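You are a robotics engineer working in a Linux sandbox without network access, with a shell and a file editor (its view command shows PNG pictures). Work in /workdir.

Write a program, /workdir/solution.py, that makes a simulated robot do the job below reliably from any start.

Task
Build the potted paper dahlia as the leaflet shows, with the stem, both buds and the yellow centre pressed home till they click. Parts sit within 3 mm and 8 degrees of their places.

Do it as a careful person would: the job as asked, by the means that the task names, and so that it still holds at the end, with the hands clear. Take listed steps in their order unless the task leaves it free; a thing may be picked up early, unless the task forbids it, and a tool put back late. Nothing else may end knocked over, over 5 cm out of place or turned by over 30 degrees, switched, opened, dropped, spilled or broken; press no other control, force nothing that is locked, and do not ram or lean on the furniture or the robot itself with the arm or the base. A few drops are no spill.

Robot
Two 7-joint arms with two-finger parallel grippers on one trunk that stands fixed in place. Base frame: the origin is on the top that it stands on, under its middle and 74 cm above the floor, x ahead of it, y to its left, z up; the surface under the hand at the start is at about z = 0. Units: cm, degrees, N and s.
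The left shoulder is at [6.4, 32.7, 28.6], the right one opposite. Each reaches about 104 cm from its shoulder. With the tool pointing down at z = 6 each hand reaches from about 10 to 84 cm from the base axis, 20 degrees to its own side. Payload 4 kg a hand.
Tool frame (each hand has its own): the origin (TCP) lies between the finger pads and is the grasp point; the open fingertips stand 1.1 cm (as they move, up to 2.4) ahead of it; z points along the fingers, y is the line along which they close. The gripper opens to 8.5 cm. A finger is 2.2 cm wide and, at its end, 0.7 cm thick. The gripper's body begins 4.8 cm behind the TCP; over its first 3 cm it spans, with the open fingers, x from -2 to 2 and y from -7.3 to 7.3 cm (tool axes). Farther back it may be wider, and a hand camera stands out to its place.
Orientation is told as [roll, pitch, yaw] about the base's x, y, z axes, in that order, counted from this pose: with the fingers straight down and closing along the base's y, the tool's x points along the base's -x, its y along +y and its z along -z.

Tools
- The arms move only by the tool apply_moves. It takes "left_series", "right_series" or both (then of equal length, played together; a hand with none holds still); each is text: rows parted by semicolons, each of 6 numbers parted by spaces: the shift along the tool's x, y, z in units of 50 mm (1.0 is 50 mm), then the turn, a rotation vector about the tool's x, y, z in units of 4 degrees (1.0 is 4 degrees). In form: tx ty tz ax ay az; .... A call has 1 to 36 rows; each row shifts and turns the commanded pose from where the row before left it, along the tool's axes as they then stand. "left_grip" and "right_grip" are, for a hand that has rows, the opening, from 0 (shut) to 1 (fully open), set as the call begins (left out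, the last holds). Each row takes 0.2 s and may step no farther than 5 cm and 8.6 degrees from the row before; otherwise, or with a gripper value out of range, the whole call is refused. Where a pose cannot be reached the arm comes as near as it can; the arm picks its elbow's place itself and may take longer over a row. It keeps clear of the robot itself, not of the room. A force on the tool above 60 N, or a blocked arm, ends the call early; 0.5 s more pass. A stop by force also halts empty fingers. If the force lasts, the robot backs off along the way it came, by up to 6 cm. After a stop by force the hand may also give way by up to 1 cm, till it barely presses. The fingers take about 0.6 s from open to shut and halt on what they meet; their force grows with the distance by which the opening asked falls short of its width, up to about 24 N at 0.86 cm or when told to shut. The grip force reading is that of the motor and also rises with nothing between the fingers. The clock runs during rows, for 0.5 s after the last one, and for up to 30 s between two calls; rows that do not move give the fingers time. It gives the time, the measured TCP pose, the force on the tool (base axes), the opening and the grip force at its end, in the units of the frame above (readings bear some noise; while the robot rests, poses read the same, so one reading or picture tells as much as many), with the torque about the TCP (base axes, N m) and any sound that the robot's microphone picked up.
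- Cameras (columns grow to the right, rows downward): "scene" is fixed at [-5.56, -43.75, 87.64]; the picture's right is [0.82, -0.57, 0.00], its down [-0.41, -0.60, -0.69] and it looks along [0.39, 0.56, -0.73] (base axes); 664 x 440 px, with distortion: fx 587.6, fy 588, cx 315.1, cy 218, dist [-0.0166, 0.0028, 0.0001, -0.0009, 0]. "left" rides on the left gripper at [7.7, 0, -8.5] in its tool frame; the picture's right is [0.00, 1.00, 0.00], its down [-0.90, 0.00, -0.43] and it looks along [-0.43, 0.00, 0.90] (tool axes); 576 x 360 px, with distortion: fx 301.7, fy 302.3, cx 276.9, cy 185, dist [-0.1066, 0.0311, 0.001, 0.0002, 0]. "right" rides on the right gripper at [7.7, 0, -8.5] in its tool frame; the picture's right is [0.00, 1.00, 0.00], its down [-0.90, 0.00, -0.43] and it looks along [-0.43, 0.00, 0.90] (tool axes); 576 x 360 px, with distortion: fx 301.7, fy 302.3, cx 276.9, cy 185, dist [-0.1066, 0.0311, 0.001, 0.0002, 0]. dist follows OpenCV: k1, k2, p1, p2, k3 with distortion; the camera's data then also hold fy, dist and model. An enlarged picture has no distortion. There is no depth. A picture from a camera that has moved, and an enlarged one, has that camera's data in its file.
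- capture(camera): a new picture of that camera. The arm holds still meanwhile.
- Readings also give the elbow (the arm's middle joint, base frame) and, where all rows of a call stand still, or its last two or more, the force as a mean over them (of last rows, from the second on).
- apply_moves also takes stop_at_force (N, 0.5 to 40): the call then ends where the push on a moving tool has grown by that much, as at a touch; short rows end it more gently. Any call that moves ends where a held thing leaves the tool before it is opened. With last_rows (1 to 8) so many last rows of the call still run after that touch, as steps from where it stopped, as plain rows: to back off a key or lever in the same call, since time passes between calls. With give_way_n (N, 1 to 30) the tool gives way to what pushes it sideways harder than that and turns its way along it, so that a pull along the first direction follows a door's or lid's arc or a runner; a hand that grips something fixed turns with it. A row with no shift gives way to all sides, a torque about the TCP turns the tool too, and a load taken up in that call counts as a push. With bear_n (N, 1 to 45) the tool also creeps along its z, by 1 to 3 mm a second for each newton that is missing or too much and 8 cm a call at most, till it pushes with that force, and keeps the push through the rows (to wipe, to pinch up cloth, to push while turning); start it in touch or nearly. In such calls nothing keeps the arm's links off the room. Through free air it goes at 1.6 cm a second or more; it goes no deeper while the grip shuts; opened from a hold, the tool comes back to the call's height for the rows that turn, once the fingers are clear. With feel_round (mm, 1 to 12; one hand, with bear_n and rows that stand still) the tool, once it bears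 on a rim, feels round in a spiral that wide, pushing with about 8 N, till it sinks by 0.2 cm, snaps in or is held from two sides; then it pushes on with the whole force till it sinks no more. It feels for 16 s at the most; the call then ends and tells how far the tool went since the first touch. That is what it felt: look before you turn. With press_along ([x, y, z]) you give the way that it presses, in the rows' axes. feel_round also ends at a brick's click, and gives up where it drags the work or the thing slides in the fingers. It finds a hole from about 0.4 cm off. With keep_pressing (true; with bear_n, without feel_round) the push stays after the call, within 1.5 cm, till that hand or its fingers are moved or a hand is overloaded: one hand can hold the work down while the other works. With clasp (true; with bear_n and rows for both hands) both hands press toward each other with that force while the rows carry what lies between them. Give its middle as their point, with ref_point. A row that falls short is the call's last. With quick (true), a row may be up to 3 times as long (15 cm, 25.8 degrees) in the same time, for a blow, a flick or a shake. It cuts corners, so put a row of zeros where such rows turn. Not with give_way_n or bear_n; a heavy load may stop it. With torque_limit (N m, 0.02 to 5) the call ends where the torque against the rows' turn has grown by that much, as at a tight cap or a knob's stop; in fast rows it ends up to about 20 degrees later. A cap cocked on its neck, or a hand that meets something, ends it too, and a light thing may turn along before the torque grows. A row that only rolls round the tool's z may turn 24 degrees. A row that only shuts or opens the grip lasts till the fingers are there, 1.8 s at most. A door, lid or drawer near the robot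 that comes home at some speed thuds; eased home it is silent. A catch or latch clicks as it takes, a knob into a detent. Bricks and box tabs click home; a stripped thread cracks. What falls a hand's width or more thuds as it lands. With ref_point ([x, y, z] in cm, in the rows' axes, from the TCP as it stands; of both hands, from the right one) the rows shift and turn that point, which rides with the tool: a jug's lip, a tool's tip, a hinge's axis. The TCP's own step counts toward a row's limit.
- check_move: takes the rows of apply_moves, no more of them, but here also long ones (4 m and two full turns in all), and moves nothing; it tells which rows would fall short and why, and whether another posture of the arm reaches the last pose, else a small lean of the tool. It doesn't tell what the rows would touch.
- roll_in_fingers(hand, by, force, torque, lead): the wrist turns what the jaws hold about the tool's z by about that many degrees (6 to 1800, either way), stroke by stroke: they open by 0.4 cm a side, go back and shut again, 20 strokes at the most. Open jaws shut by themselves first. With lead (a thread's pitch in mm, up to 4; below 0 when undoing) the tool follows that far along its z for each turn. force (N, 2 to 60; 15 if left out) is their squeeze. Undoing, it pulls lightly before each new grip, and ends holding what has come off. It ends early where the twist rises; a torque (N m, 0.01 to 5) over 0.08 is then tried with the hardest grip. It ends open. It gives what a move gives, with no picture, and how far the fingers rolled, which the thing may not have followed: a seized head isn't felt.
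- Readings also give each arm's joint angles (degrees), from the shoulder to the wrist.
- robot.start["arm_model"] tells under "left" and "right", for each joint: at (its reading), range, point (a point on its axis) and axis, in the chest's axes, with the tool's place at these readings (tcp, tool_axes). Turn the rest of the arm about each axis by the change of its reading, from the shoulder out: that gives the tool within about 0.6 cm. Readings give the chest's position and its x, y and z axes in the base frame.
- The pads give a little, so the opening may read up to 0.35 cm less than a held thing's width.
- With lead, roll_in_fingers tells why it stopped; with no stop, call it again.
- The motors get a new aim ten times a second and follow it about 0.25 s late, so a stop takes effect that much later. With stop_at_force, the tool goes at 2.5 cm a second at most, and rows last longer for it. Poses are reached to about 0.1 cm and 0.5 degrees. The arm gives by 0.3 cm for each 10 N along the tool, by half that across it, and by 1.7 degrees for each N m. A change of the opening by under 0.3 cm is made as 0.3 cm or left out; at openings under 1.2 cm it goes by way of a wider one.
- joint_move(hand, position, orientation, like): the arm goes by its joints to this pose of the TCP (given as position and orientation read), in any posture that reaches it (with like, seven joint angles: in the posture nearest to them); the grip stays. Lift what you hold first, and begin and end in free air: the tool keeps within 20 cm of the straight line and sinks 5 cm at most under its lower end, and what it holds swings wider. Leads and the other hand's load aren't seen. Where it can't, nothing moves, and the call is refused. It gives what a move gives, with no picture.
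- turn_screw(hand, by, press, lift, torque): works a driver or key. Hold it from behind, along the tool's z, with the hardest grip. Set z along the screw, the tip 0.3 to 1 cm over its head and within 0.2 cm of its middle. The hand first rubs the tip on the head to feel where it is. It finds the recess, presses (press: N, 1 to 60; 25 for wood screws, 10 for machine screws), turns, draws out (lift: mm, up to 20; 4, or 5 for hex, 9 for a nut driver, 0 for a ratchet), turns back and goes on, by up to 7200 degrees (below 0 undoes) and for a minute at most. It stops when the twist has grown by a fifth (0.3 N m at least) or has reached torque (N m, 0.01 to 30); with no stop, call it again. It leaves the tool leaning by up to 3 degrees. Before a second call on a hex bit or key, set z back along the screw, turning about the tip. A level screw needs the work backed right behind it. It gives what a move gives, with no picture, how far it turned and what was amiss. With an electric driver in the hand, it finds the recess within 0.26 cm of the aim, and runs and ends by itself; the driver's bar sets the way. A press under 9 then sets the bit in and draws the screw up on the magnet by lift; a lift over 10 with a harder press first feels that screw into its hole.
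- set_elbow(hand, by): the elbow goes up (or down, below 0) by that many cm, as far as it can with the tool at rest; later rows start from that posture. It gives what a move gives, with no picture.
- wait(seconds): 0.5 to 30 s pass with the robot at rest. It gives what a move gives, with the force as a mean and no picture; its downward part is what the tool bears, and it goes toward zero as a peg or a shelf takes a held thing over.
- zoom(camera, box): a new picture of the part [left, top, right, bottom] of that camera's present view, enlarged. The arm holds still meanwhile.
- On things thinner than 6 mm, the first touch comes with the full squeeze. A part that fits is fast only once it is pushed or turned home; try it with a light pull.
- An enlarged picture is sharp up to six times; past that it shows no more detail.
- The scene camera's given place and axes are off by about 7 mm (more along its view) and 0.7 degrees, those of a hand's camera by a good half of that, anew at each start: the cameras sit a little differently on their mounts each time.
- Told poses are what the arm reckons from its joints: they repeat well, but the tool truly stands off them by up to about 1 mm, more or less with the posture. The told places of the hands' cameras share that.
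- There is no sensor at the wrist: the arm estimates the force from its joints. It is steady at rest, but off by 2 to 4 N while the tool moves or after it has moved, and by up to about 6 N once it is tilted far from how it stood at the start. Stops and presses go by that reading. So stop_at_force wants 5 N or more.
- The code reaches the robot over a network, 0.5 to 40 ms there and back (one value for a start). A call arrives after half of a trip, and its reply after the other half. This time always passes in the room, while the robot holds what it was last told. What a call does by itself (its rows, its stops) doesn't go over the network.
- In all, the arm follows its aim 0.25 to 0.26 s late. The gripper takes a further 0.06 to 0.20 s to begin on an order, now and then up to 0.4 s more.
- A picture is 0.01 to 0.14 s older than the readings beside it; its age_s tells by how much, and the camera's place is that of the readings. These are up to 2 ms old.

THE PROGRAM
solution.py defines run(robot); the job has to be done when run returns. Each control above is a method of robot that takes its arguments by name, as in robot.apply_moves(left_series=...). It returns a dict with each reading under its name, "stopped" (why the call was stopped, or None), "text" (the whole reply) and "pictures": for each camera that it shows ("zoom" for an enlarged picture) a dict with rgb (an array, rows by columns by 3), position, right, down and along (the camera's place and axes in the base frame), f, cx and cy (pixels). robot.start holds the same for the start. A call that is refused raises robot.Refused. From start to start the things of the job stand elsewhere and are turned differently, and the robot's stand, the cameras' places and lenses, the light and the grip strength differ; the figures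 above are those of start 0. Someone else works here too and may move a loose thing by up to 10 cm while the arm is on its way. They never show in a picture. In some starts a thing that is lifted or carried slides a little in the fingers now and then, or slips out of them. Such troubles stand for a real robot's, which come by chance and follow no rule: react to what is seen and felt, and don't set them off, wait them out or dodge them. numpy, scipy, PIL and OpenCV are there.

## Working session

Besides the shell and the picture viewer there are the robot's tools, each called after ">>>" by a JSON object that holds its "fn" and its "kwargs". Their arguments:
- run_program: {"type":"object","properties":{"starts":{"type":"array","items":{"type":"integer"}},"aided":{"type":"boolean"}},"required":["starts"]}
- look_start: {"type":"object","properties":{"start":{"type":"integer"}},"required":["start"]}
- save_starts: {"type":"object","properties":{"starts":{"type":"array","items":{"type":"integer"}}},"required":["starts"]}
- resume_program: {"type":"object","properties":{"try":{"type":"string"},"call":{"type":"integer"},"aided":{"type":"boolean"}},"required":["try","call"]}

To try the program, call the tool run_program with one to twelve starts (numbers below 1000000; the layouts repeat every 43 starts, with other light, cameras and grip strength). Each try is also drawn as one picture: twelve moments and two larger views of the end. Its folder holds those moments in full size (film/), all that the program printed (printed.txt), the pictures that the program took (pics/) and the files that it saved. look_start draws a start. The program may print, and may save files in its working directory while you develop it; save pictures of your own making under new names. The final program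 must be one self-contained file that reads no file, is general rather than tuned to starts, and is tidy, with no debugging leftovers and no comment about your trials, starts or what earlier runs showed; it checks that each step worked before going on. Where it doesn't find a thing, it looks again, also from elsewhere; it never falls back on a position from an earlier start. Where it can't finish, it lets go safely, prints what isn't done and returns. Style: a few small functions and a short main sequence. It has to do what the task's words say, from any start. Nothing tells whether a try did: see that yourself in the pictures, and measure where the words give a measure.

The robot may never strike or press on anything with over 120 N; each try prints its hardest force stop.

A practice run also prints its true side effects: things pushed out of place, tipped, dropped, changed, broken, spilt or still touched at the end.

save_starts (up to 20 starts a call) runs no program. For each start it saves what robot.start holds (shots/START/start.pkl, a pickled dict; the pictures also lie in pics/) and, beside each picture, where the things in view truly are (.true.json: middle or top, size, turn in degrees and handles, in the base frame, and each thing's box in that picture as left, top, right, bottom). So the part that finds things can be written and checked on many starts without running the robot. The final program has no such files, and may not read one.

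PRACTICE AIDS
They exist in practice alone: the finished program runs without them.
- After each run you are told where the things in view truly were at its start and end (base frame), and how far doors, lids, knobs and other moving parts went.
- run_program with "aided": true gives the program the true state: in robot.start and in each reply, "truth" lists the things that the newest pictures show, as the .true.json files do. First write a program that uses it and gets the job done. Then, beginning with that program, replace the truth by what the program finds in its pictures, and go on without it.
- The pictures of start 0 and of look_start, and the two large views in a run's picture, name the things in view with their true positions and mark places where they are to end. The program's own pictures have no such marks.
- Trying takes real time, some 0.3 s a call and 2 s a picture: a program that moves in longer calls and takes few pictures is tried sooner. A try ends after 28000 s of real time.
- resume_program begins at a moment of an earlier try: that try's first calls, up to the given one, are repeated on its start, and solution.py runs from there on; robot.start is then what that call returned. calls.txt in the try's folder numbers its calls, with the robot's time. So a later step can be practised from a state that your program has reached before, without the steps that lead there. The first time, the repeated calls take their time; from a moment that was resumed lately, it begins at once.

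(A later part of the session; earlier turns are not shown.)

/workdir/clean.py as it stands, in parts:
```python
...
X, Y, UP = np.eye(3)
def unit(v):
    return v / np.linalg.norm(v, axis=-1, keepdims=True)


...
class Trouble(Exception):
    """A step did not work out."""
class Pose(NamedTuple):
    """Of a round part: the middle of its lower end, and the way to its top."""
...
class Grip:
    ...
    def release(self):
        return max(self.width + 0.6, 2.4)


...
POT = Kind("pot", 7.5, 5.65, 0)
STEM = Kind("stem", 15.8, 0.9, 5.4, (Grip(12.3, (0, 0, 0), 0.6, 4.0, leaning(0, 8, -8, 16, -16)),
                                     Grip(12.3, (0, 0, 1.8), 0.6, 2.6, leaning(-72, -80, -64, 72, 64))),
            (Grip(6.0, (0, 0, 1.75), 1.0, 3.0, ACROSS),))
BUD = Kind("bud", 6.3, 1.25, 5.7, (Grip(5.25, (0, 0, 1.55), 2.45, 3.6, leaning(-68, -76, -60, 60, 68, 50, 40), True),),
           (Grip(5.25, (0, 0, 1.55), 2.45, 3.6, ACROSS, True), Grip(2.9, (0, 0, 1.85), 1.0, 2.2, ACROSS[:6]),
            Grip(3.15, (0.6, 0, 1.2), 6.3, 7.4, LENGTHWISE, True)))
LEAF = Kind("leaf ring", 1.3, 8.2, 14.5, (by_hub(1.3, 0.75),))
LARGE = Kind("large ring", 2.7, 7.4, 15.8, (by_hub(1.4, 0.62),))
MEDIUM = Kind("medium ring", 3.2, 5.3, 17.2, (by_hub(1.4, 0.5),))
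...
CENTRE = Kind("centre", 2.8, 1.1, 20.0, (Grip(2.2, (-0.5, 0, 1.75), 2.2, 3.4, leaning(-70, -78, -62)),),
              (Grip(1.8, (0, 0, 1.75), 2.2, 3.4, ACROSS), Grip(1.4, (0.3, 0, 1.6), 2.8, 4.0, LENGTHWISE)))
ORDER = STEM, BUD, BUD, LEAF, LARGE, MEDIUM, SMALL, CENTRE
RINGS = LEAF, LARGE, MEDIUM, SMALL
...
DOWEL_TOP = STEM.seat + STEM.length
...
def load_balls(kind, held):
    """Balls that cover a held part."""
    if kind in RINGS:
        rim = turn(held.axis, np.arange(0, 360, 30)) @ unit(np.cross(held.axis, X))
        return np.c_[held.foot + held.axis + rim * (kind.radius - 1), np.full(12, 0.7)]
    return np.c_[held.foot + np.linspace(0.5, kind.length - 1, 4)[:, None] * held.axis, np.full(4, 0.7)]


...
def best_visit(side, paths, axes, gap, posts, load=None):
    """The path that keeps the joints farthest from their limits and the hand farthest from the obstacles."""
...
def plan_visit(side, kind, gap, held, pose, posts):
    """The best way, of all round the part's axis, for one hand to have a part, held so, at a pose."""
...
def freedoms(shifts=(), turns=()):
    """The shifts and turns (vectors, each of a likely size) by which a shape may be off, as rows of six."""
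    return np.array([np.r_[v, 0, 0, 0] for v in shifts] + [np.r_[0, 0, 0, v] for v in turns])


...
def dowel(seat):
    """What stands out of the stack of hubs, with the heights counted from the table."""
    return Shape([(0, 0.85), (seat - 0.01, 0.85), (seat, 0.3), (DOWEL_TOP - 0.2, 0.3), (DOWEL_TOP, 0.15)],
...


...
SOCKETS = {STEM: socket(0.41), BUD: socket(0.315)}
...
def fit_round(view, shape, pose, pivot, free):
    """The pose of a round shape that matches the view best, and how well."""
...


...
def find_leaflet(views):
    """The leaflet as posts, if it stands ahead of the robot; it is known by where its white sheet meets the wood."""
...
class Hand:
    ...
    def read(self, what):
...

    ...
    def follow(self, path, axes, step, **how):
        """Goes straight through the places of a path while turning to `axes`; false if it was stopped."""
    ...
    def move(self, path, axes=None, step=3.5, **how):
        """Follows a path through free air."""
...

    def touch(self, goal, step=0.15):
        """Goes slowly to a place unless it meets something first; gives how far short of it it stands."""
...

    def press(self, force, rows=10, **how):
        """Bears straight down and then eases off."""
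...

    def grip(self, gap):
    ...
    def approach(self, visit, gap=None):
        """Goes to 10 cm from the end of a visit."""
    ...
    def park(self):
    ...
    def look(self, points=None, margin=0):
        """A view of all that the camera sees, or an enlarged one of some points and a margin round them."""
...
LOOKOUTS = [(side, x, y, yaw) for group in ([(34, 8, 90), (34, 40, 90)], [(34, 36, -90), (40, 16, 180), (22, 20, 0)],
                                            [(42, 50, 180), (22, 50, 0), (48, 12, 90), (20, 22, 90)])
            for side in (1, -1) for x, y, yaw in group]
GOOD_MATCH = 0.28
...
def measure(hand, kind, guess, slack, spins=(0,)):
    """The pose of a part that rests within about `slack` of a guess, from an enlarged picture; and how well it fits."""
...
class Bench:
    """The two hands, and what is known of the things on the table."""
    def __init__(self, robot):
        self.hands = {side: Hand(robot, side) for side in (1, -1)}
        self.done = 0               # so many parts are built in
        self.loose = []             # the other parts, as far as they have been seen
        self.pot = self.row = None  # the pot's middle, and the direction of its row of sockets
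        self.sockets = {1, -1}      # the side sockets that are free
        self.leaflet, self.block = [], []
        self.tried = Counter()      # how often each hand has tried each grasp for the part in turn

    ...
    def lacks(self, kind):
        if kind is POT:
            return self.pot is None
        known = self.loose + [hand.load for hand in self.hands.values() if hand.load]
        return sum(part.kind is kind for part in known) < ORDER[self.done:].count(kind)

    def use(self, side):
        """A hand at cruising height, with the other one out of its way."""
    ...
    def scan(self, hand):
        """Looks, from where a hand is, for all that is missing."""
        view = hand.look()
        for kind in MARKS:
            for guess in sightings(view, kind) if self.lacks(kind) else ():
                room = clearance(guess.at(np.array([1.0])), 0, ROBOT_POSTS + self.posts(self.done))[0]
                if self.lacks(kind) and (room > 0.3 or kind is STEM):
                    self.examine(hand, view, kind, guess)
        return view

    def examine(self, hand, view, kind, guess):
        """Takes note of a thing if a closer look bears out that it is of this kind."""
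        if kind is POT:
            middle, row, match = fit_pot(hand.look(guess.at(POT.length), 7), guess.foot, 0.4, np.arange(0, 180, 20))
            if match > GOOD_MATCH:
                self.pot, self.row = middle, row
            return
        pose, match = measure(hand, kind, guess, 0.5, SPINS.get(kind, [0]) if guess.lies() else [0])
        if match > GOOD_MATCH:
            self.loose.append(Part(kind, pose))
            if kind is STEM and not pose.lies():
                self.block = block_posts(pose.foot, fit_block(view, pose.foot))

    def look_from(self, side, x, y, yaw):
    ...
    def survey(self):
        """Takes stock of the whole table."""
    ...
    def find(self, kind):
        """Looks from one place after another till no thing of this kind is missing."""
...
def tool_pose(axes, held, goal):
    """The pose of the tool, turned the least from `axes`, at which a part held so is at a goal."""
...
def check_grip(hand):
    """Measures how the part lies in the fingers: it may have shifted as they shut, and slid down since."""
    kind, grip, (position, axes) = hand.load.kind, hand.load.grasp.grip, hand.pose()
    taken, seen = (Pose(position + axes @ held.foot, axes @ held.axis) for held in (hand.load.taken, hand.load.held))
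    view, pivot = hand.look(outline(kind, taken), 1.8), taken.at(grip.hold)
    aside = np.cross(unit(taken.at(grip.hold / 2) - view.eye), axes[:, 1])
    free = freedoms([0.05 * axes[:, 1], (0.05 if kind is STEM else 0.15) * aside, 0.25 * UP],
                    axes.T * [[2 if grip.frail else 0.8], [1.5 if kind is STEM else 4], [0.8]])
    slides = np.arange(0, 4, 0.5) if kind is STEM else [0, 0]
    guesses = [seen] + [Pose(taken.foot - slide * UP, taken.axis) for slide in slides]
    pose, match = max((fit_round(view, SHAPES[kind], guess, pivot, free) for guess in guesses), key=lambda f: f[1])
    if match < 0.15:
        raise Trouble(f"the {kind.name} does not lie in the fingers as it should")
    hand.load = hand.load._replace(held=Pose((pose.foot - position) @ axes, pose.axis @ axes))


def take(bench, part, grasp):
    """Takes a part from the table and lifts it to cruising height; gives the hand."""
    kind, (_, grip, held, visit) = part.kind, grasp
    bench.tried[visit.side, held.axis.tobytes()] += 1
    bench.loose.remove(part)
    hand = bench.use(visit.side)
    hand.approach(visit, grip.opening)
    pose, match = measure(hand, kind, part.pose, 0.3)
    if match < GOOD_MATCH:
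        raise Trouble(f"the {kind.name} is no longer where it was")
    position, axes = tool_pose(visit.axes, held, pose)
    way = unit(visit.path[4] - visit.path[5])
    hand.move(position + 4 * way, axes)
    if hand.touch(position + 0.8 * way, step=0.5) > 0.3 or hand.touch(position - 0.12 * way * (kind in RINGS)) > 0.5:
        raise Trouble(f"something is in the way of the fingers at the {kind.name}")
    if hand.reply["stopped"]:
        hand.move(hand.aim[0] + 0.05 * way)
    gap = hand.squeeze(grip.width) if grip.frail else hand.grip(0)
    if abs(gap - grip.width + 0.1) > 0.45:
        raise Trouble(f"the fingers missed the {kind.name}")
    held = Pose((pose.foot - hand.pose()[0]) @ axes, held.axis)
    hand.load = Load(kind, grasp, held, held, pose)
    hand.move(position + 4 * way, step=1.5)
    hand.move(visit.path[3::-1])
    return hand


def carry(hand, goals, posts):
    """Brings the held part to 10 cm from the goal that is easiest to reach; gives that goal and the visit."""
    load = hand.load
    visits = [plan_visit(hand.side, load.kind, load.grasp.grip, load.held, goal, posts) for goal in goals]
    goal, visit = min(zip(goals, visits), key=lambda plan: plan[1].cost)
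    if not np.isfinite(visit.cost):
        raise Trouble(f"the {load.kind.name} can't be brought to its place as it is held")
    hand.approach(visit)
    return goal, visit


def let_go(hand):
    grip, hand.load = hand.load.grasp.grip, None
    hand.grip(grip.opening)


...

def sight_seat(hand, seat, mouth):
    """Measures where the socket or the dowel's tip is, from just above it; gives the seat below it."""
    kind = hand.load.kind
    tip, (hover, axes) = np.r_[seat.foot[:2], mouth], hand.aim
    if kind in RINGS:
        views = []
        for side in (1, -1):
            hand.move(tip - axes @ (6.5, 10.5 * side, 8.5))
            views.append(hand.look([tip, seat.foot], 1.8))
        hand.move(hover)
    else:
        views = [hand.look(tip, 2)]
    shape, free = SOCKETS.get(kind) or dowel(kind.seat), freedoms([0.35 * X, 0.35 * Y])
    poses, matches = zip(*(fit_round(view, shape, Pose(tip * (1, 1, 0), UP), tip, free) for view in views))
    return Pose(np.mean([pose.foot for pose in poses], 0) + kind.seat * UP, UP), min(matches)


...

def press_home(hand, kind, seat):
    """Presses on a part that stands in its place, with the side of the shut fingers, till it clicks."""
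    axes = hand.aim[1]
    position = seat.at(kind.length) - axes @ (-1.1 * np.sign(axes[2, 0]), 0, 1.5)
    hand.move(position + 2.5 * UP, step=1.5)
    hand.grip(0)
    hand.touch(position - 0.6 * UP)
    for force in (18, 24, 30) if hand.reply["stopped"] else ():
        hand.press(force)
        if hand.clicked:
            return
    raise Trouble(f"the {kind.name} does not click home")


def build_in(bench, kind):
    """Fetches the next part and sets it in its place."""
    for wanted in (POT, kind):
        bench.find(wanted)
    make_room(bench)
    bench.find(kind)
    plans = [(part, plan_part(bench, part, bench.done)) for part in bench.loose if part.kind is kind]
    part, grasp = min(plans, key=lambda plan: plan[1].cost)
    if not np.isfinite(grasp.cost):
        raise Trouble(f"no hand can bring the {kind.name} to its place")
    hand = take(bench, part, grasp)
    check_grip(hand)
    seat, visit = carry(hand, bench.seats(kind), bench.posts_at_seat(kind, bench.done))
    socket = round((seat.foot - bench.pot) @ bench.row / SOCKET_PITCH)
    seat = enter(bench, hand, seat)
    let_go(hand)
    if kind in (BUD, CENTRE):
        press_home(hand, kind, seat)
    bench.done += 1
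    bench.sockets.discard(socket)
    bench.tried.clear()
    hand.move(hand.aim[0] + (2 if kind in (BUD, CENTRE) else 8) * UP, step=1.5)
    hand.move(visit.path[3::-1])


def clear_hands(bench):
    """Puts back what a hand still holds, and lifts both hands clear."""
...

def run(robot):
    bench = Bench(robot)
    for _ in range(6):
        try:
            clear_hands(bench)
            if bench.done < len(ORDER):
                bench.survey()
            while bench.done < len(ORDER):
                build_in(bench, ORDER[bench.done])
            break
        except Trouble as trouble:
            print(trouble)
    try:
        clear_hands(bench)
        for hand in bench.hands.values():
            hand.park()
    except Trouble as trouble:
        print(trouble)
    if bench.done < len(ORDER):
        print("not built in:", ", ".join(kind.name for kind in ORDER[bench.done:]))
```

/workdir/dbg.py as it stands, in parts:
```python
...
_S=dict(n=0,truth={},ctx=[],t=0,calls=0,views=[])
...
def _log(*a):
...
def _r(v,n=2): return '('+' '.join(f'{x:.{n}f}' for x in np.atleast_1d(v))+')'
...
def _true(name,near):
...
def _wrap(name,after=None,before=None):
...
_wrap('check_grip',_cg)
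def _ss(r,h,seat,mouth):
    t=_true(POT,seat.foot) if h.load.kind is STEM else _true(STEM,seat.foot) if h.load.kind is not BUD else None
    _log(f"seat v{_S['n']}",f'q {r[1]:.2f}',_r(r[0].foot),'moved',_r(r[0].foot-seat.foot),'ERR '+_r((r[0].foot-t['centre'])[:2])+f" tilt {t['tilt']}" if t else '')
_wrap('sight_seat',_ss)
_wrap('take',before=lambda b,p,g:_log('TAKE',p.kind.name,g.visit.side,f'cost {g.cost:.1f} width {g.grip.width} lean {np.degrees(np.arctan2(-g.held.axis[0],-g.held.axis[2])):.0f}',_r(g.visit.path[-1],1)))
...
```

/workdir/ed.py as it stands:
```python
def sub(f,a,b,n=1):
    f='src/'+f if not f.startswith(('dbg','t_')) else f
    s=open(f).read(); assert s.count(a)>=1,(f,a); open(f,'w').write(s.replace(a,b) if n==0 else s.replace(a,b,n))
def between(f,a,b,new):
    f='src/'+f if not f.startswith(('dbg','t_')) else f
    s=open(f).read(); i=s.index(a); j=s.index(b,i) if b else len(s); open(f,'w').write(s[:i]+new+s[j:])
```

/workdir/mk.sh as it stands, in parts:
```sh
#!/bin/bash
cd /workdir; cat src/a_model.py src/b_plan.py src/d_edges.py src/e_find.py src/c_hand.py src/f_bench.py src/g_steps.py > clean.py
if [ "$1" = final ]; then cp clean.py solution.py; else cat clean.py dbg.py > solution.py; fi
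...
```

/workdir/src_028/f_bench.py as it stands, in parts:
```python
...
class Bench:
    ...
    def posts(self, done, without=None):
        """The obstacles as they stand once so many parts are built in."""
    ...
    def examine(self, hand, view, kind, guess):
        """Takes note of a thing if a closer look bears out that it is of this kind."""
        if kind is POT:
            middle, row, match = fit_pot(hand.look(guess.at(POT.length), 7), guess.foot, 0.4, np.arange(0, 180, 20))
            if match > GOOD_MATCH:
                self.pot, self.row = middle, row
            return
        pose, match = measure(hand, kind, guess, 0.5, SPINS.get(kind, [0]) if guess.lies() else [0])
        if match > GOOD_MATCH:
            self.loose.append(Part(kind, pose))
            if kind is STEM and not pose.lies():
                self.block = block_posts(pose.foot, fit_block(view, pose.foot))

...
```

```bash
cd /workdir && cat > e2.py <<'EOF'
from ed import *
f='g_steps.py'
between(f,'    free = freedoms([0.05 * axes[:, 1]','    slides =','''    pads = axes[:, 1]
    free = freedoms([0.05 * pads, (0.05 if kind is STEM else 0.15) * aside, 0.25 * UP],
                    [(1.5 if kind is STEM else 4) * pads, (2.5 if grip.frail else 0.8) * np.cross(pads, taken.axis)])
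''')
sub(f,'''    hand.load = hand.load._replace(held=Pose((pose.foot - position) @ axes, pose.axis @ axes))
''','''    if match > 0.24:
        hand.load = hand.load._replace(held=Pose((pose.foot - position) @ axes, pose.axis @ axes))
''')
between(f,'    hand = bench.use(visit.side)\n    hand.approach(visit, grip.opening)','    gap = hand.squeeze','''    hand, pose, way = bench.use(visit.side), part.pose, unit(visit.path[4] - visit.path[5])
    hand.approach(visit, grip.opening)
    for slack, least, distance in ((0.3, GOOD_MATCH, 4), (0.15, 0.22, 3)):
        pose, match = measure(hand, kind, pose, slack)
        if match < least:
            raise Trouble(f"the {kind.name} is no longer where it was")
        position, axes = tool_pose(visit.axes, held, pose)
        hand.move(position + distance * way, axes)
    sink = 0.5 if kind in (LEAF, LARGE, MEDIUM) else 0  # round a short hub, the fingertips go down onto the paper
    if hand.touch(position + 0.8 * way, step=0.5) > 0.3 or hand.touch(position - sink * way) > 0.4 + sink:
        raise Trouble(f"something is in the way of the fingers at the {kind.name}")
    if hand.reply["stopped"]:
        hand.follow(hand.aim[0] + (-0.3 if sink else 0.05) * way, axes, 0.5)
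''')
sub(f,'plan_visit(hand.side, load.kind, load.grasp.grip, load.held, goal, posts)','plan_visit(hand.side, load.kind, load.grasp.grip.release(), load.held, goal, posts)')
sub(f,'    hand.grip(grip.opening)\n','    hand.grip(grip.release())\n')
between(f,'def sight_seat','def press_home','''def sight_seat(bench, hand, seat, mouth):
    """Measures where the socket or the dowel's tip is, from just above it; gives the seat below it.

    A held ring hides the dowel, so the hand steps aside with it where there is room.
    """
    kind = hand.load.kind
    tip, (hover, axes) = np.r_[seat.foot[:2], mouth], hand.aim
    views = [] if kind in RINGS else [hand.look(tip, 2)]
    for side in (1, -1) if kind in RINGS else ():
        place, load = tip - axes @ (6.5, 10.5 * side, 8.5), load_balls(kind, hand.load.held) + (0, 0, 0, 1)
        path = np.array([[hover, place, place]])
        if np.isfinite(best_visit(hand.side, path, axes[None], 2, bench.leaflet, load).cost):
            if hand.follow(place, axes, 3.5):
                views.append(hand.look([tip, seat.foot], 1.8))
            hand.move(hover)
    if not views:
        return seat
    shape, free = SOCKETS.get(kind) or dowel(kind.seat), freedoms([0.35 * X, 0.35 * Y])
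    fits = [fit_round(view, shape, Pose(tip * (1, 1, 0), UP), tip, free) for view in views]
    places = [pose.foot for pose, match in fits if match > 0.15]
    if not places:
        raise Trouble("the pot is no longer where it was")
    return Pose(np.mean(places, 0) + kind.seat * UP, UP)


def enter(bench, hand, seat):
    """Gets the held part into its socket, or onto the dowel, and as far down as it goes freely; the stem goes home."""
    kind = hand.load.kind
    mouth = POT.length if kind in (STEM, BUD) else DOWEL_TOP
    depth = mouth - kind.seat
    hand.clicked = False
    for attempt in range(4):
        position, axes = tool_pose(hand.aim[1], hand.load.held, seat)
        hand.move(hand.aim[0], axes)
        if hand.touch(position + (depth + 3) * UP, step=0.5) > 0.5:
            raise Trouble("something is in the way above the pot")
        expected, seat = seat, sight_seat(bench, hand, seat, mouth)
        bench.pot = bench.pot + seat.foot - expected.foot
        check_grip(hand)
        position, axes = tool_pose(hand.aim[1], hand.load.held, seat)
        hand.move(position + (depth + 0.6) * UP, axes, step=1.5)
        lowest = position + (depth - 1 if kind in (BUD, CENTRE) else 0) * UP
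        hand.touch(lowest)
        if hand.read("position")[2] > position[2] + depth - 0.5 and attempt:
            hand.press(8, rows=3, feel_round=5)
        if hand.read("position")[2] < position[2] + depth - 0.5:
            if kind is STEM or hand.read("position")[2] > lowest[2] + 0.4:
                hand.press(30 if kind is STEM else 8)
            if hand.clicked if kind is STEM else hand.read("position")[2] < lowest[2] + 0.4:
                return seat
        hand.move(np.r_[hand.aim[0][:2], position[2] + depth + 1.5], step=1.5)
    raise Trouble(f"the {kind.name} does not go in")


''')
f='f_bench.py'
sub(f,'''        self.loose = []
        views = [self.look_from(*lookout) for lookout in LOOKOUTS[:4]]
        self.leaflet = find_leaflet(views) or self.leaflet
''','''        self.loose, self.pot_seen = [], False
        views = [self.look_from(*lookout) for lookout in LOOKOUTS[:4]]
        self.leaflet = find_leaflet(views) or self.leaflet
''')
sub(f,'''            return self.pot is None
''','''            return not self.pot_seen
''')
sub(f,'''                self.pot, self.row = middle, row
''','''                self.row = row if self.row is None or row @ self.row > 0 else -row
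                self.pot, self.pot_seen = middle, True
''')
sub(f,'''        self.sockets = {1, -1} ''','''        self.pot_seen = False       # since stock was last taken
        self.sockets = {1, -1} ''')
sub(f,'''                if self.lacks(kind) and (room > 0.3 or kind is STEM):''','''                if self.lacks(kind) and (room > 0.3 or kind in (POT, STEM)):''')
f='g_steps.py'
sub(f,'''    for wanted in (POT, kind):
        bench.find(wanted)
''','''    if bench.pot is None:
        bench.find(POT)
    bench.find(kind)
''')
between(f,'def run(robot):',None,'''def persist(bench, kind):
    """Builds in a part, taking stock anew after each mishap; false if it can't be done."""
    for attempt in range(6):
        try:
            if attempt or not bench.done:
                clear_hands(bench)
                bench.survey()
            build_in(bench, kind)
            return True
        except Trouble as trouble:
            print(trouble)
    return False


def run(robot):
    bench = Bench(robot)
    while bench.done < len(ORDER) and persist(bench, ORDER[bench.done]):
        pass
    try:
        clear_hands(bench)
        for hand in bench.hands.values():
            hand.park()
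    except Trouble as trouble:
        print(trouble)
    if bench.done < len(ORDER):
        print("not built in:", ", ".join(kind.name for kind in ORDER[bench.done:]))
''')
between('dbg.py','def _ss(','_wrap(\'sight_seat\'','''def _ss(r,b,h,seat,mouth):
    t=_true(POT,seat.foot) if h.load.kind is STEM else _true(STEM,seat.foot) if h.load.kind is not BUD else None
    _log(f"seat v{_S['n']}",f"q {_S['fit'][2]:.2f}",_r(r.foot),'moved',_r(r.foot-seat.foot),'ERR '+_r((r.foot-t['centre'])[:2])+f" tilt {t['tilt']}" if t else '')
''')
EOF
python3 e2.py && ./mk.sh && sed -n '/^def enter/,/^def press_home/p' clean.py >/dev/null
```

```text
1095 clean.py
```

```bash
cd /workdir && cat > e3.py <<'EOF'
from ed import *
sub('g_steps.py','axes[None], 2, bench.leaflet, load)','axes[None], 2, bench.posts(bench.done), load)')
sub('f_bench.py','''            if match > GOOD_MATCH:
                self.row = row if self.row is None or row @ self.row > 0 else -row
                self.pot, self.pot_seen = middle, True
''','''            self.pot_seen = match > GOOD_MATCH
            if self.pot_seen and (self.pot is None or np.linalg.norm(middle - self.pot) > 1):
                self.pot, self.row = middle, row if self.row is None or row @ self.row > 0 else -row
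''')
EOF
python3 e3.py && ./mk.sh && time python3 t_room.py 9 10 36 4
```

```text
1095 clean.py
9 ste:R-0/1 bud:R-76/3 bud:L-76/13 lea:L16/4 lar:L16/3 med:R-0/0 sma:R-0/0 cen:R-70/0 10s
10 ste:R-0/1 bud:R-76/2 bud:L60/23 lea:R-16/4 lar:L16/3 med:R-0/0 sma:L8/3 cen:R-70/1 10s
36 ste:R-0/1 [move bud w6.3 -0/16] bud:L-68/2 bud:R-68/16 lea:L-0/1 lar:L-0/0 med:L-0/0 sma:R-0/0 cen:R-78/12 10s
4 [move bud w1.0 -79/10] [move cen w2.2 -79/1] ste:L-0/1 bud:L-68/3 bud:L-68/8 lea:R-0/0 lar:L-0/0 med:R-0/0 sma:R-0/0 cen:L-70/2 9s
real	0m38.601s
user	0m31.318s
sys	0m7.409s
```

>>> {"fn": "run_program", "kwargs": {"starts": [36,0,9,10,55,56,57,58,59,60,61,62], "aided": true}}

```text
start 36: the program ran to its end; ended at 589 s after 348 calls; force stops 0; side effects: none; picture: runs/030_start36/film.png
truly, at the start (base frame, cm): plaster-filled pot middle [35.9, -1.3, 3.8], turned 13.0 degrees; leaf ring middle [39.3, 36.2, 0.7], turned -2.0 degrees; large petal ring middle [25.5, -21.1, 1.3], turned -164.0 degrees; medium petal ring middle [44.6, 15.8, 1.6], turned -108.0 degrees; small petal ring middle [13.6, 17.1, 1.6], turned 108.0 degrees; dahlia stem middle [42.5, -20.0, 8.6], turned -90.0 degrees; dahlia bud middle [46.7, -20.1, 0.8], turned -29.0 degrees; dahlia bud middle [46.6, -32.7, 0.8], turned 169.0 degrees; dahlia centre middle [54.5, -21.9, 1.0], turned 176.0 degrees; drilled block middle [42.5, -20.0, 1.4], turned -90.0 degrees; leaflet middle [65.9, 3.2, 13.3], turned -96.0 degrees
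truly, at the end (base frame, cm): plaster-filled pot middle [35.9, -1.3, 3.8], turned 13.0 degrees; leaf ring middle [35.8, -1.0, 15.2], turned 113.0 degrees; large petal ring middle [36.0, -1.4, 17.2], turned -45.0 degrees; medium petal ring middle [35.9, -1.4, 18.8], turned -110.0 degrees; small petal ring middle [35.9, -1.3, 20.2], turned -130.0 degrees; dahlia stem middle [35.9, -1.3, 13.3], turned 133.0 degrees; dahlia bud middle [33.0, -2.0, 8.8], turned 164.0 degrees; dahlia bud middle [38.8, -0.6, 8.8], turned -57.0 degrees; dahlia centre middle [35.9, -1.3, 21.5], turned -55.0 degrees

start 0: the program ran to its end; ended at 655 s after 343 calls; force stops 0; side effects: none; picture: runs/030_start0/film.png
truly, at the start (base frame, cm): plaster-filled pot middle [41.1, 15.5, 3.8], turned -81.0 degrees; leaf ring middle [14.5, 50.9, 0.7], turned 18.0 degrees; large petal ring middle [25.0, -5.3, 1.3], turned -87.0 degrees; medium petal ring middle [45.7, 30.7, 1.6], turned -83.0 degrees; small petal ring middle [29.4, 26.1, 1.6], turned 118.0 degrees; dahlia stem middle [48.8, -11.9, 8.6], turned -81.0 degrees; dahlia bud middle [17.6, 8.4, 0.8], turned -126.0 degrees; dahlia bud middle [41.4, -23.4, 0.8], turned -40.0 degrees; dahlia centre middle [53.3, 4.4, 1.0], turned -155.0 degrees; drilled block middle [48.8, -11.9, 1.4], turned -81.0 degrees; leaflet middle [68.5, 19.8, 13.3], turned -84.0 degrees; dye tub middle [74.0, -21.0, 2.7], turned -80.0 degrees; dye tub middle [72.0, -26.5, 2.7], turned -115.0 degrees
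truly, at the end (base frame, cm): plaster-filled pot middle [41.2, 15.4, 3.8], turned -81.0 degrees; large petal ring middle [41.0, 15.4, 17.2], turned -157.0 degrees; medium petal ring middle [41.2, 15.3, 18.8], turned -83.0 degrees; small petal ring middle [41.1, 15.5, 20.2], turned -126.0 degrees; dahlia stem middle [41.2, 15.4, 13.3], turned 133.0 degrees; dahlia centre middle [41.2, 15.4, 21.5], turned -126.0 degrees
the medium ring slipped out of the fingers

start 9: the program ran to its end; ended at 539 s after 301 calls; force stops 0; side effects: none; picture: runs/030_start9/film.png
truly, at the start (base frame, cm): plaster-filled pot middle [14.8, 20.1, 3.8], turned -83.0 degrees; leaf ring middle [29.3, 52.9, 0.7], turned -116.0 degrees; large petal ring middle [22.2, -17.3, 1.3], turned 133.0 degrees; medium petal ring middle [34.3, 25.8, 1.6], turned 135.0 degrees; small petal ring middle [44.9, 8.0, 1.6], turned -49.0 degrees; dahlia stem middle [41.5, -15.6, 8.6], turned -89.0 degrees; dahlia bud middle [17.2, 5.7, 0.8], turned -139.0 degrees; dahlia bud middle [47.7, -4.8, 0.8], turned -27.0 degrees; dahlia centre middle [53.1, 18.8, 1.0], turned 11.0 degrees; drilled block middle [41.5, -15.6, 1.4], turned -89.0 degrees; ribbon reel middle [63.5, 61.5, 1.1], turned -90.0 degrees; leaflet middle [67.8, 12.0, 13.3], turned -88.0 degrees; crepe fold middle [72.0, 60.0, 1.8], turned -89.0 degrees; crepe fold middle [72.0, 60.0, 0.6], turned -94.0 degrees; ribbon reel middle [61.5, 68.5, 1.1], turned -90.0 degrees
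truly, at the end (base frame, cm): plaster-filled pot middle [14.9, 20.1, 3.8], turned -83.0 degrees; leaf ring middle [14.9, 20.5, 15.2], turned 82.0 degrees; large petal ring middle [14.9, 20.0, 17.2], turned -84.0 degrees; medium petal ring middle [15.0, 20.2, 18.8], turned 46.0 degrees; small petal ring middle [14.9, 20.1, 20.2], turned -96.0 degrees; dahlia stem middle [14.9, 20.1, 13.3], turned -179.0 degrees; dahlia bud middle [15.3, 17.2, 8.8], turned -31.0 degrees; dahlia centre middle [14.9, 20.1, 21.5], turned -38.0 degrees

start 10: the program ran to its end; ended at 641 s after 379 calls; force stops 0; side effects: none; picture: runs/030_start10/film.png
truly, at the start (base frame, cm): plaster-filled pot middle [13.8, 18.7, 3.8], turned -177.0 degrees; leaf ring middle [23.3, 42.0, 0.7], turned 79.0 degrees; large petal ring middle [9.8, -17.6, 1.3], turned 76.0 degrees; medium petal ring middle [25.7, 3.9, 1.6], turned 28.0 degrees; small petal ring middle [43.1, 36.0, 1.6], turned -10.0 degrees; dahlia stem middle [39.1, -15.6, 8.6], turned -113.0 degrees; dahlia bud middle [41.0, 16.6, 0.8], turned -145.0 degrees; dahlia bud middle [43.7, -1.4, 0.8], turned -165.0 degrees; dahlia centre middle [36.4, 8.8, 1.0], turned -48.0 degrees; leaflet middle [61.9, 6.1, 13.3], turned -94.0 degrees; drilled block middle [39.1, -15.6, 1.4], turned -113.0 degrees; ribbon reel middle [58.5, 56.5, 1.1], turned -90.0 degrees; ribbon reel middle [51.0, 69.0, 1.1], turned -90.0 degrees; ribbon reel middle [56.5, 63.5, 1.1], turned -90.0 degrees; ribbon reel middle [58.0, 70.0, 1.1], turned -90.0 degrees
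truly, at the end (base frame, cm): plaster-filled pot middle [13.8, 18.7, 3.8], turned -177.0 degrees; leaf ring middle [23.3, 42.0, 0.7], turned 79.0 degrees; large petal ring middle [9.8, -17.6, 1.3], turned 76.0 degrees; medium petal ring middle [25.7, 3.9, 1.6], turned 28.0 degrees; small petal ring middle [43.1, 36.0, 1.6], turned -10.0 degrees; dahlia stem middle [13.8, 18.7, 13.3], turned -105.0 degrees; dahlia bud middle [16.8, 18.9, 8.8], turned -42.0 degrees; dahlia bud middle [33.1, 14.9, 0.8], turned 21.0 degrees; dahlia centre middle [36.4, 8.8, 1.0], turned -48.0 degrees
the pot is no longer where it was
the right arm found no way: it found no way there; nothing moved
the right arm found no way: it found no way there; nothing moved
the bud slipped out of the fingers
the right arm found no way: it found no way there; nothing moved
the pot is no longer where it was
not built in: bud, leaf ring, large ring, medium ring, small ring, centre

start 55: the program ran to its end; ended at 641 s after 354 calls; force stops 0; side effects: none; picture: runs/030_start55/film.png
truly, at the start (base frame, cm): plaster-filled pot middle [25.6, 24.0, 3.8], turned -129.0 degrees; leaf ring middle [52.7, 47.7, 0.7], turned -83.0 degrees; large petal ring middle [16.6, -17.1, 1.3], turned -118.0 degrees; medium petal ring middle [46.4, 29.6, 1.6], turned 12.0 degrees; small petal ring middle [49.9, 9.0, 1.6], turned -102.0 degrees; dahlia stem middle [43.0, -6.1, 8.6], turned -58.0 degrees; dahlia bud middle [41.5, 17.6, 0.8], turned 139.0 degrees; dahlia bud middle [37.4, -5.4, 0.8], turned 40.0 degrees; dahlia centre middle [13.0, 1.1, 1.0], turned -11.0 degrees; drilled block middle [43.0, -6.1, 1.4], turned -58.0 degrees; leaflet middle [67.3, 15.3, 13.3],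 turned -93.0 degrees
truly, at the end (base frame, cm): plaster-filled pot middle [25.5, 24.0, 3.8], turned -129.0 degrees; leaf ring middle [25.2, 23.9, 15.2], turned -174.0 degrees; large petal ring middle [25.6, 24.1, 17.2], turned 107.0 degrees; medium petal ring middle [25.5, 24.1, 18.8], turned 100.0 degrees; small petal ring middle [25.5, 24.0, 20.2], turned -98.0 degrees; dahlia stem middle [25.5, 24.0, 13.3], turned -13.0 degrees; dahlia bud middle [23.6, 21.7, 8.8], turned -107.0 degrees; dahlia bud middle [27.4, 26.3, 8.8], turned 66.0 degrees; dahlia centre middle [25.5, 24.0, 21.5], turned -63.0 degrees
the leaf ring is no longer where it was

start 56: the program ran to its end; ended at 534 s after 301 calls; force stops 0; side effects: none; picture: runs/030_start56/film.png
truly, at the start (base frame, cm): plaster-filled pot middle [33.9, 5.0, 3.8], turned -84.0 degrees; leaf ring middle [37.3, 32.9, 0.7], turned 68.0 degrees; large petal ring middle [22.9, -14.2, 1.3], turned -82.0 degrees; medium petal ring middle [49.6, 3.2, 1.6], turned 87.0 degrees; small petal ring middle [11.8, 13.3, 1.6], turned 41.0 degrees; dahlia stem middle [44.9, -21.1, 8.6], turned -65.0 degrees; dahlia bud middle [48.3, 16.8, 0.8], turned 51.0 degrees; dahlia bud middle [36.6, -34.2, 0.8], turned 169.0 degrees; dahlia centre middle [23.3, 12.7, 1.0], turned 53.0 degrees; leaflet middle [66.6, 5.1, 13.3], turned -89.0 degrees; drilled block middle [44.9, -21.1, 1.4], turned -65.0 degrees; ribbon reel middle [63.5, 51.5, 1.1], turned -90.0 degrees; crepe fold middle [72.0, 50.0, 1.8], turned -89.0 degrees; ribbon reel middle [61.5, 58.5, 1.1], turned -90.0 degrees; crepe fold middle [72.0, 50.0, 0.6], turned -94.0 degrees; ribbon reel middle [56.0, 64.0, 1.1], turned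 -90.0 degrees
truly, at the end (base frame, cm): plaster-filled pot middle [34.0, 5.0, 3.8], turned -84.0 degrees; leaf ring middle [34.3, 5.2, 15.2], turned 37.0 degrees; large petal ring middle [34.1, 5.1, 17.2], turned 33.0 degrees; medium petal ring middle [33.9, 5.0, 18.8], turned 153.0 degrees; small petal ring middle [34.0, 5.0, 20.2], turned 70.0 degrees; dahlia stem middle [34.0, 5.0, 13.3], turned 159.0 degrees; dahlia bud middle [33.7, 8.0, 8.8], turned 76.0 degrees; dahlia centre middle [34.0, 5.0, 21.5], turned -85.0 degrees

start 57: the program ran to its end; ended at 1102 s after 506 calls; force stops 0; side effects: none; picture: runs/030_start57/film.png
truly, at the start (base frame, cm): plaster-filled pot middle [17.6, 11.1, 3.8], turned 11.0 degrees; leaf ring middle [29.6, 48.1, 0.7], turned -1.0 degrees; large petal ring middle [19.2, -15.8, 1.3], turned -156.0 degrees; medium petal ring middle [25.6, 28.4, 1.6], turned -141.0 degrees; small petal ring middle [43.4, 33.8, 1.6], turned 167.0 degrees; dahlia stem middle [37.0, -13.3, 8.6], turned -102.0 degrees; dahlia bud middle [50.5, -19.4, 0.8], turned 6.0 degrees; dahlia bud middle [51.9, -11.9, 0.8], turned 28.0 degrees; dahlia centre middle [28.8, 7.9, 1.0], turned -37.0 degrees; drilled block middle [37.0, -13.3, 1.4], turned -102.0 degrees; leaflet middle [66.0, 16.0, 13.3], turned -93.0 degrees; dye tub middle [74.0, -21.0, 2.7], turned -80.0 degrees; dye tub middle [72.0, -26.5, 2.7], turned -115.0 degrees
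truly, at the end (base frame, cm): plaster-filled pot middle [17.6, 10.9, 3.8], turned 11.0 degrees; leaf ring middle [29.6, 48.1, 0.7], turned -1.0 degrees; large petal ring middle [19.2, -15.8, 1.3], turned -156.0 degrees; medium petal ring middle [25.6, 28.4, 1.6], turned -141.0 degrees; small petal ring middle [43.4, 33.8, 1.6], turned 167.0 degrees; dahlia stem middle [17.6, 10.9, 13.3], turned 153.0 degrees; dahlia bud middle [20.6, 11.4, 8.8], turned 56.0 degrees; dahlia bud middle [14.7, 10.2, 8.9], turned 9.0 degrees; dahlia centre middle [33.9, 6.1, 1.0], turned -156.0 degrees
the pot is no longer where it was
the pot is no longer where it was
the bud does not click home
the bud is nowhere to be seen
the bud is nowhere to be seen
the bud is nowhere to be seen
not built in: bud, leaf ring, large ring, medium ring, small ring, centre

start 58: the program ran to its end; ended at 512 s after 306 calls; force stops 0; side effects: none; picture: runs/030_start58/film.png
truly, at the start (base frame, cm): plaster-filled pot middle [27.5, -9.6, 3.8], turned -38.0 degrees; leaf ring middle [33.0, 12.4, 0.7], turned 177.0 degrees; large petal ring middle [14.3, -57.6, 1.3], turned 66.0 degrees; medium petal ring middle [44.8, -6.9, 1.6], turned 80.0 degrees; small petal ring middle [31.8, -22.7, 1.6], turned 107.0 degrees; dahlia stem middle [46.0, -49.2, 8.6], turned -79.0 degrees; dahlia bud middle [23.6, -41.0, 0.8], turned -159.0 degrees; dahlia bud middle [46.3, -34.5, 0.8], turned 120.0 degrees; dahlia centre middle [36.4, -54.8, 1.0], turned -88.0 degrees; drilled block middle [46.0, -49.2, 1.4], turned -79.0 degrees; leaflet middle [66.2, -26.2, 13.3], turned -91.0 degrees
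truly, at the end (base frame, cm): plaster-filled pot middle [27.6, -9.6, 3.8], turned -38.0 degrees; leaf ring middle [27.7, -10.0, 15.2], turned -67.0 degrees; large petal ring middle [27.5, -9.6, 17.2], turned -144.0 degrees; medium petal ring middle [27.5, -9.7, 18.8], turned -131.0 degrees; small petal ring middle [27.6, -9.6, 20.2], turned -118.0 degrees; dahlia stem middle [27.6, -9.6, 13.3], turned -138.0 degrees; dahlia bud middle [25.2, -7.8, 8.8], turned 160.0 degrees; dahlia bud middle [30.0, -11.4, 8.8], turned -75.0 degrees; dahlia centre middle [27.6, -9.6, 21.5], turned -61.0 degrees

start 59: the program ran to its end; ended at 532 s after 304 calls; force stops 0; side effects: none; picture: runs/030_start59/film.png
truly, at the start (base frame, cm): plaster-filled pot middle [34.3, -1.4, 3.8], turned 100.0 degrees; leaf ring middle [26.5, 34.8, 0.7], turned -99.0 degrees; large petal ring middle [14.6, -15.9, 1.3], turned 2.0 degrees; medium petal ring middle [42.1, 16.2, 1.6], turned 174.0 degrees; small petal ring middle [49.5, -9.4, 1.6], turned -172.0 degrees; dahlia stem middle [35.1, -24.3, 8.6], turned -92.0 degrees; dahlia bud middle [30.6, 12.1, 0.8], turned -119.0 degrees; dahlia bud middle [50.5, -20.6, 0.8], turned -45.0 degrees; dahlia centre middle [22.3, 6.1, 1.0], turned 21.0 degrees; leaflet middle [65.8, 7.6, 13.3], turned -92.0 degrees; drilled block middle [35.1, -24.3, 1.4], turned -92.0 degrees
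truly, at the end (base frame, cm): plaster-filled pot middle [34.3, -1.4, 3.8], turned 100.0 degrees; leaf ring middle [33.9, -1.3, 15.2], turned 171.0 degrees; large petal ring middle [34.2, -1.3, 17.2], turned 122.0 degrees; medium petal ring middle [34.2, -1.4, 18.8], turned 174.0 degrees; small petal ring middle [34.2, -1.4, 20.2], turned -23.0 degrees; dahlia stem middle [34.3, -1.4, 13.3], turned 132.0 degrees; dahlia bud middle [34.8, -4.3, 8.8], turned -74.0 degrees; dahlia bud middle [33.8, 1.6, 8.8], turned 75.0 degrees; dahlia centre middle [34.3, -1.4, 21.5], turned -56.0 degrees

start 60: the program ran to its end; ended at 1048 s after 461 calls; force stops 0; side effects: none; picture: runs/030_start60/film.png
truly, at the start (base frame, cm): plaster-filled pot middle [43.1, -1.6, 3.8], turned 127.0 degrees; leaf ring middle [27.1, 38.8, 0.7], turned 21.0 degrees; large petal ring middle [14.3, -6.9, 1.3], turned 97.0 degrees; medium petal ring middle [44.0, 15.4, 1.6], turned -83.0 degrees; small petal ring middle [26.5, 6.5, 1.6], turned -138.0 degrees; dahlia stem middle [41.5, -28.2, 8.6], turned -93.0 degrees; dahlia bud middle [51.4, -23.1, 0.8], turned -14.0 degrees; dahlia bud middle [33.4, -34.2, 0.8], turned 9.0 degrees; dahlia centre middle [30.6, 16.1, 1.0], turned -126.0 degrees; drilled block middle [41.5, -28.2, 1.4], turned -93.0 degrees; leaflet middle [67.3, 1.4, 13.3], turned -87.0 degrees; dye tub middle [74.0, -36.0, 2.7], turned -80.0 degrees; dye tub middle [72.0, -41.5, 2.7], turned -115.0 degrees; plaster tub middle [73.0, -53.0, 4.0], turned -90.0 degrees
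truly, at the end (base frame, cm): plaster-filled pot middle [43.1, -1.6, 3.8], turned 126.0 degrees; leaf ring middle [27.1, 38.8, 0.7], turned 21.0 degrees; large petal ring middle [14.3, -6.9, 1.3], turned 97.0 degrees; medium petal ring middle [44.0, 15.4, 1.6], turned -83.0 degrees; small petal ring middle [26.5, 6.5, 1.6], turned -138.0 degrees; dahlia bud middle [41.4, 0.9, 8.8], turned 136.0 degrees; dahlia centre middle [30.6, 16.1, 1.0], turned -126.0 degrees
the pot is no longer where it was
the pot is no longer where it was
the bud does not click home
the bud is nowhere to be seen
the bud is nowhere to be seen
the bud is nowhere to be seen
not built in: bud, leaf ring, large ring, medium ring, small ring, centre

start 61: the program ran to its end; ended at 566 s after 310 calls; force stops 0; side effects: none; picture: runs/030_start61/film.png
truly, at the start (base frame, cm): plaster-filled pot middle [32.7, 8.1, 3.8], turned 80.0 degrees; leaf ring middle [43.0, 40.2, 0.7], turned 1.0 degrees; large petal ring middle [19.7, -13.6, 1.3], turned -68.0 degrees; medium petal ring middle [23.0, 29.4, 1.6], turned -8.0 degrees; small petal ring middle [18.8, 17.6, 1.6], turned -15.0 degrees; dahlia stem middle [43.7, -14.5, 8.6], turned -82.0 degrees; dahlia bud middle [48.9, 16.8, 0.8], turned 28.0 degrees; dahlia bud middle [47.7, 10.6, 0.8], turned 147.0 degrees; dahlia centre middle [32.0, 28.3, 1.0], turned 76.0 degrees; drilled block middle [43.7, -14.5, 1.4], turned -82.0 degrees; ribbon reel middle [63.5, 61.5, 1.1], turned -90.0 degrees; ribbon reel middle [61.5, 68.5, 1.1], turned -90.0 degrees; ribbon reel middle [56.0, 74.0, 1.1], turned -90.0 degrees; crepe fold middle [72.0, 60.0, 1.8], turned -89.0 degrees; crepe fold middle [72.0, 60.0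, 0.6], turned -94.0 degrees; ribbon reel middle [63.0, 75.0, 1.1], turned -90.0 degrees
truly, at the end (base frame, cm): leaf ring middle [33.1, 8.1, 15.2], turned 2.0 degrees; large petal ring middle [32.9, 8.2, 17.2], turned 51.0 degrees; medium petal ring middle [32.7, 8.3, 18.8], turned 111.0 degrees; small petal ring middle [32.7, 8.1, 20.2], turned 16.0 degrees; dahlia stem middle [32.7, 8.2, 13.3], turned 55.0 degrees; dahlia bud middle [33.2, 11.1, 8.8], turned 44.0 degrees; dahlia centre middle [32.7, 8.2, 21.5], turned -70.0 degrees

start 62: the program ran to its end; ended at 530 s after 302 calls; force stops 0; side effects: none; picture: runs/030_start62/film.png
truly, at the start (base frame, cm): plaster-filled pot middle [32.6, 9.3, 3.8], turned 79.0 degrees; leaf ring middle [23.8, 32.4, 0.7], turned 47.0 degrees; large petal ring middle [26.5, -18.8, 1.3], turned -89.0 degrees; medium petal ring middle [47.4, 23.3, 1.6], turned -5.0 degrees; small petal ring middle [20.7, 7.3, 1.6], turned 53.0 degrees; dahlia stem middle [41.8, -25.3, 8.6], turned -104.0 degrees; dahlia bud middle [18.3, -1.6, 0.8], turned 14.0 degrees; dahlia bud middle [41.6, -7.1, 0.8], turned -17.0 degrees; dahlia centre middle [48.3, -4.6, 1.0], turned 146.0 degrees; drilled block middle [41.8, -25.3, 1.4], turned -104.0 degrees; leaflet middle [65.9, -5.5, 13.3], turned -92.0 degrees
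truly, at the end (base frame, cm): plaster-filled pot middle [32.6, 9.3, 3.8], turned 79.0 degrees; leaf ring middle [32.6, 8.9, 15.2], turned -89.0 degrees; large petal ring middle [32.8, 9.4, 17.2], turned 29.0 degrees; medium petal ring middle [32.8, 9.3, 18.8], turned -6.0 degrees; small petal ring middle [32.7, 9.3, 20.2], turned 67.0 degrees; dahlia stem middle [32.6, 9.3, 13.3], turned 136.0 degrees; dahlia bud middle [32.1, 6.4, 8.8], turned -44.0 degrees; dahlia centre middle [32.6, 9.3, 21.5], turned -68.0 degrees
```

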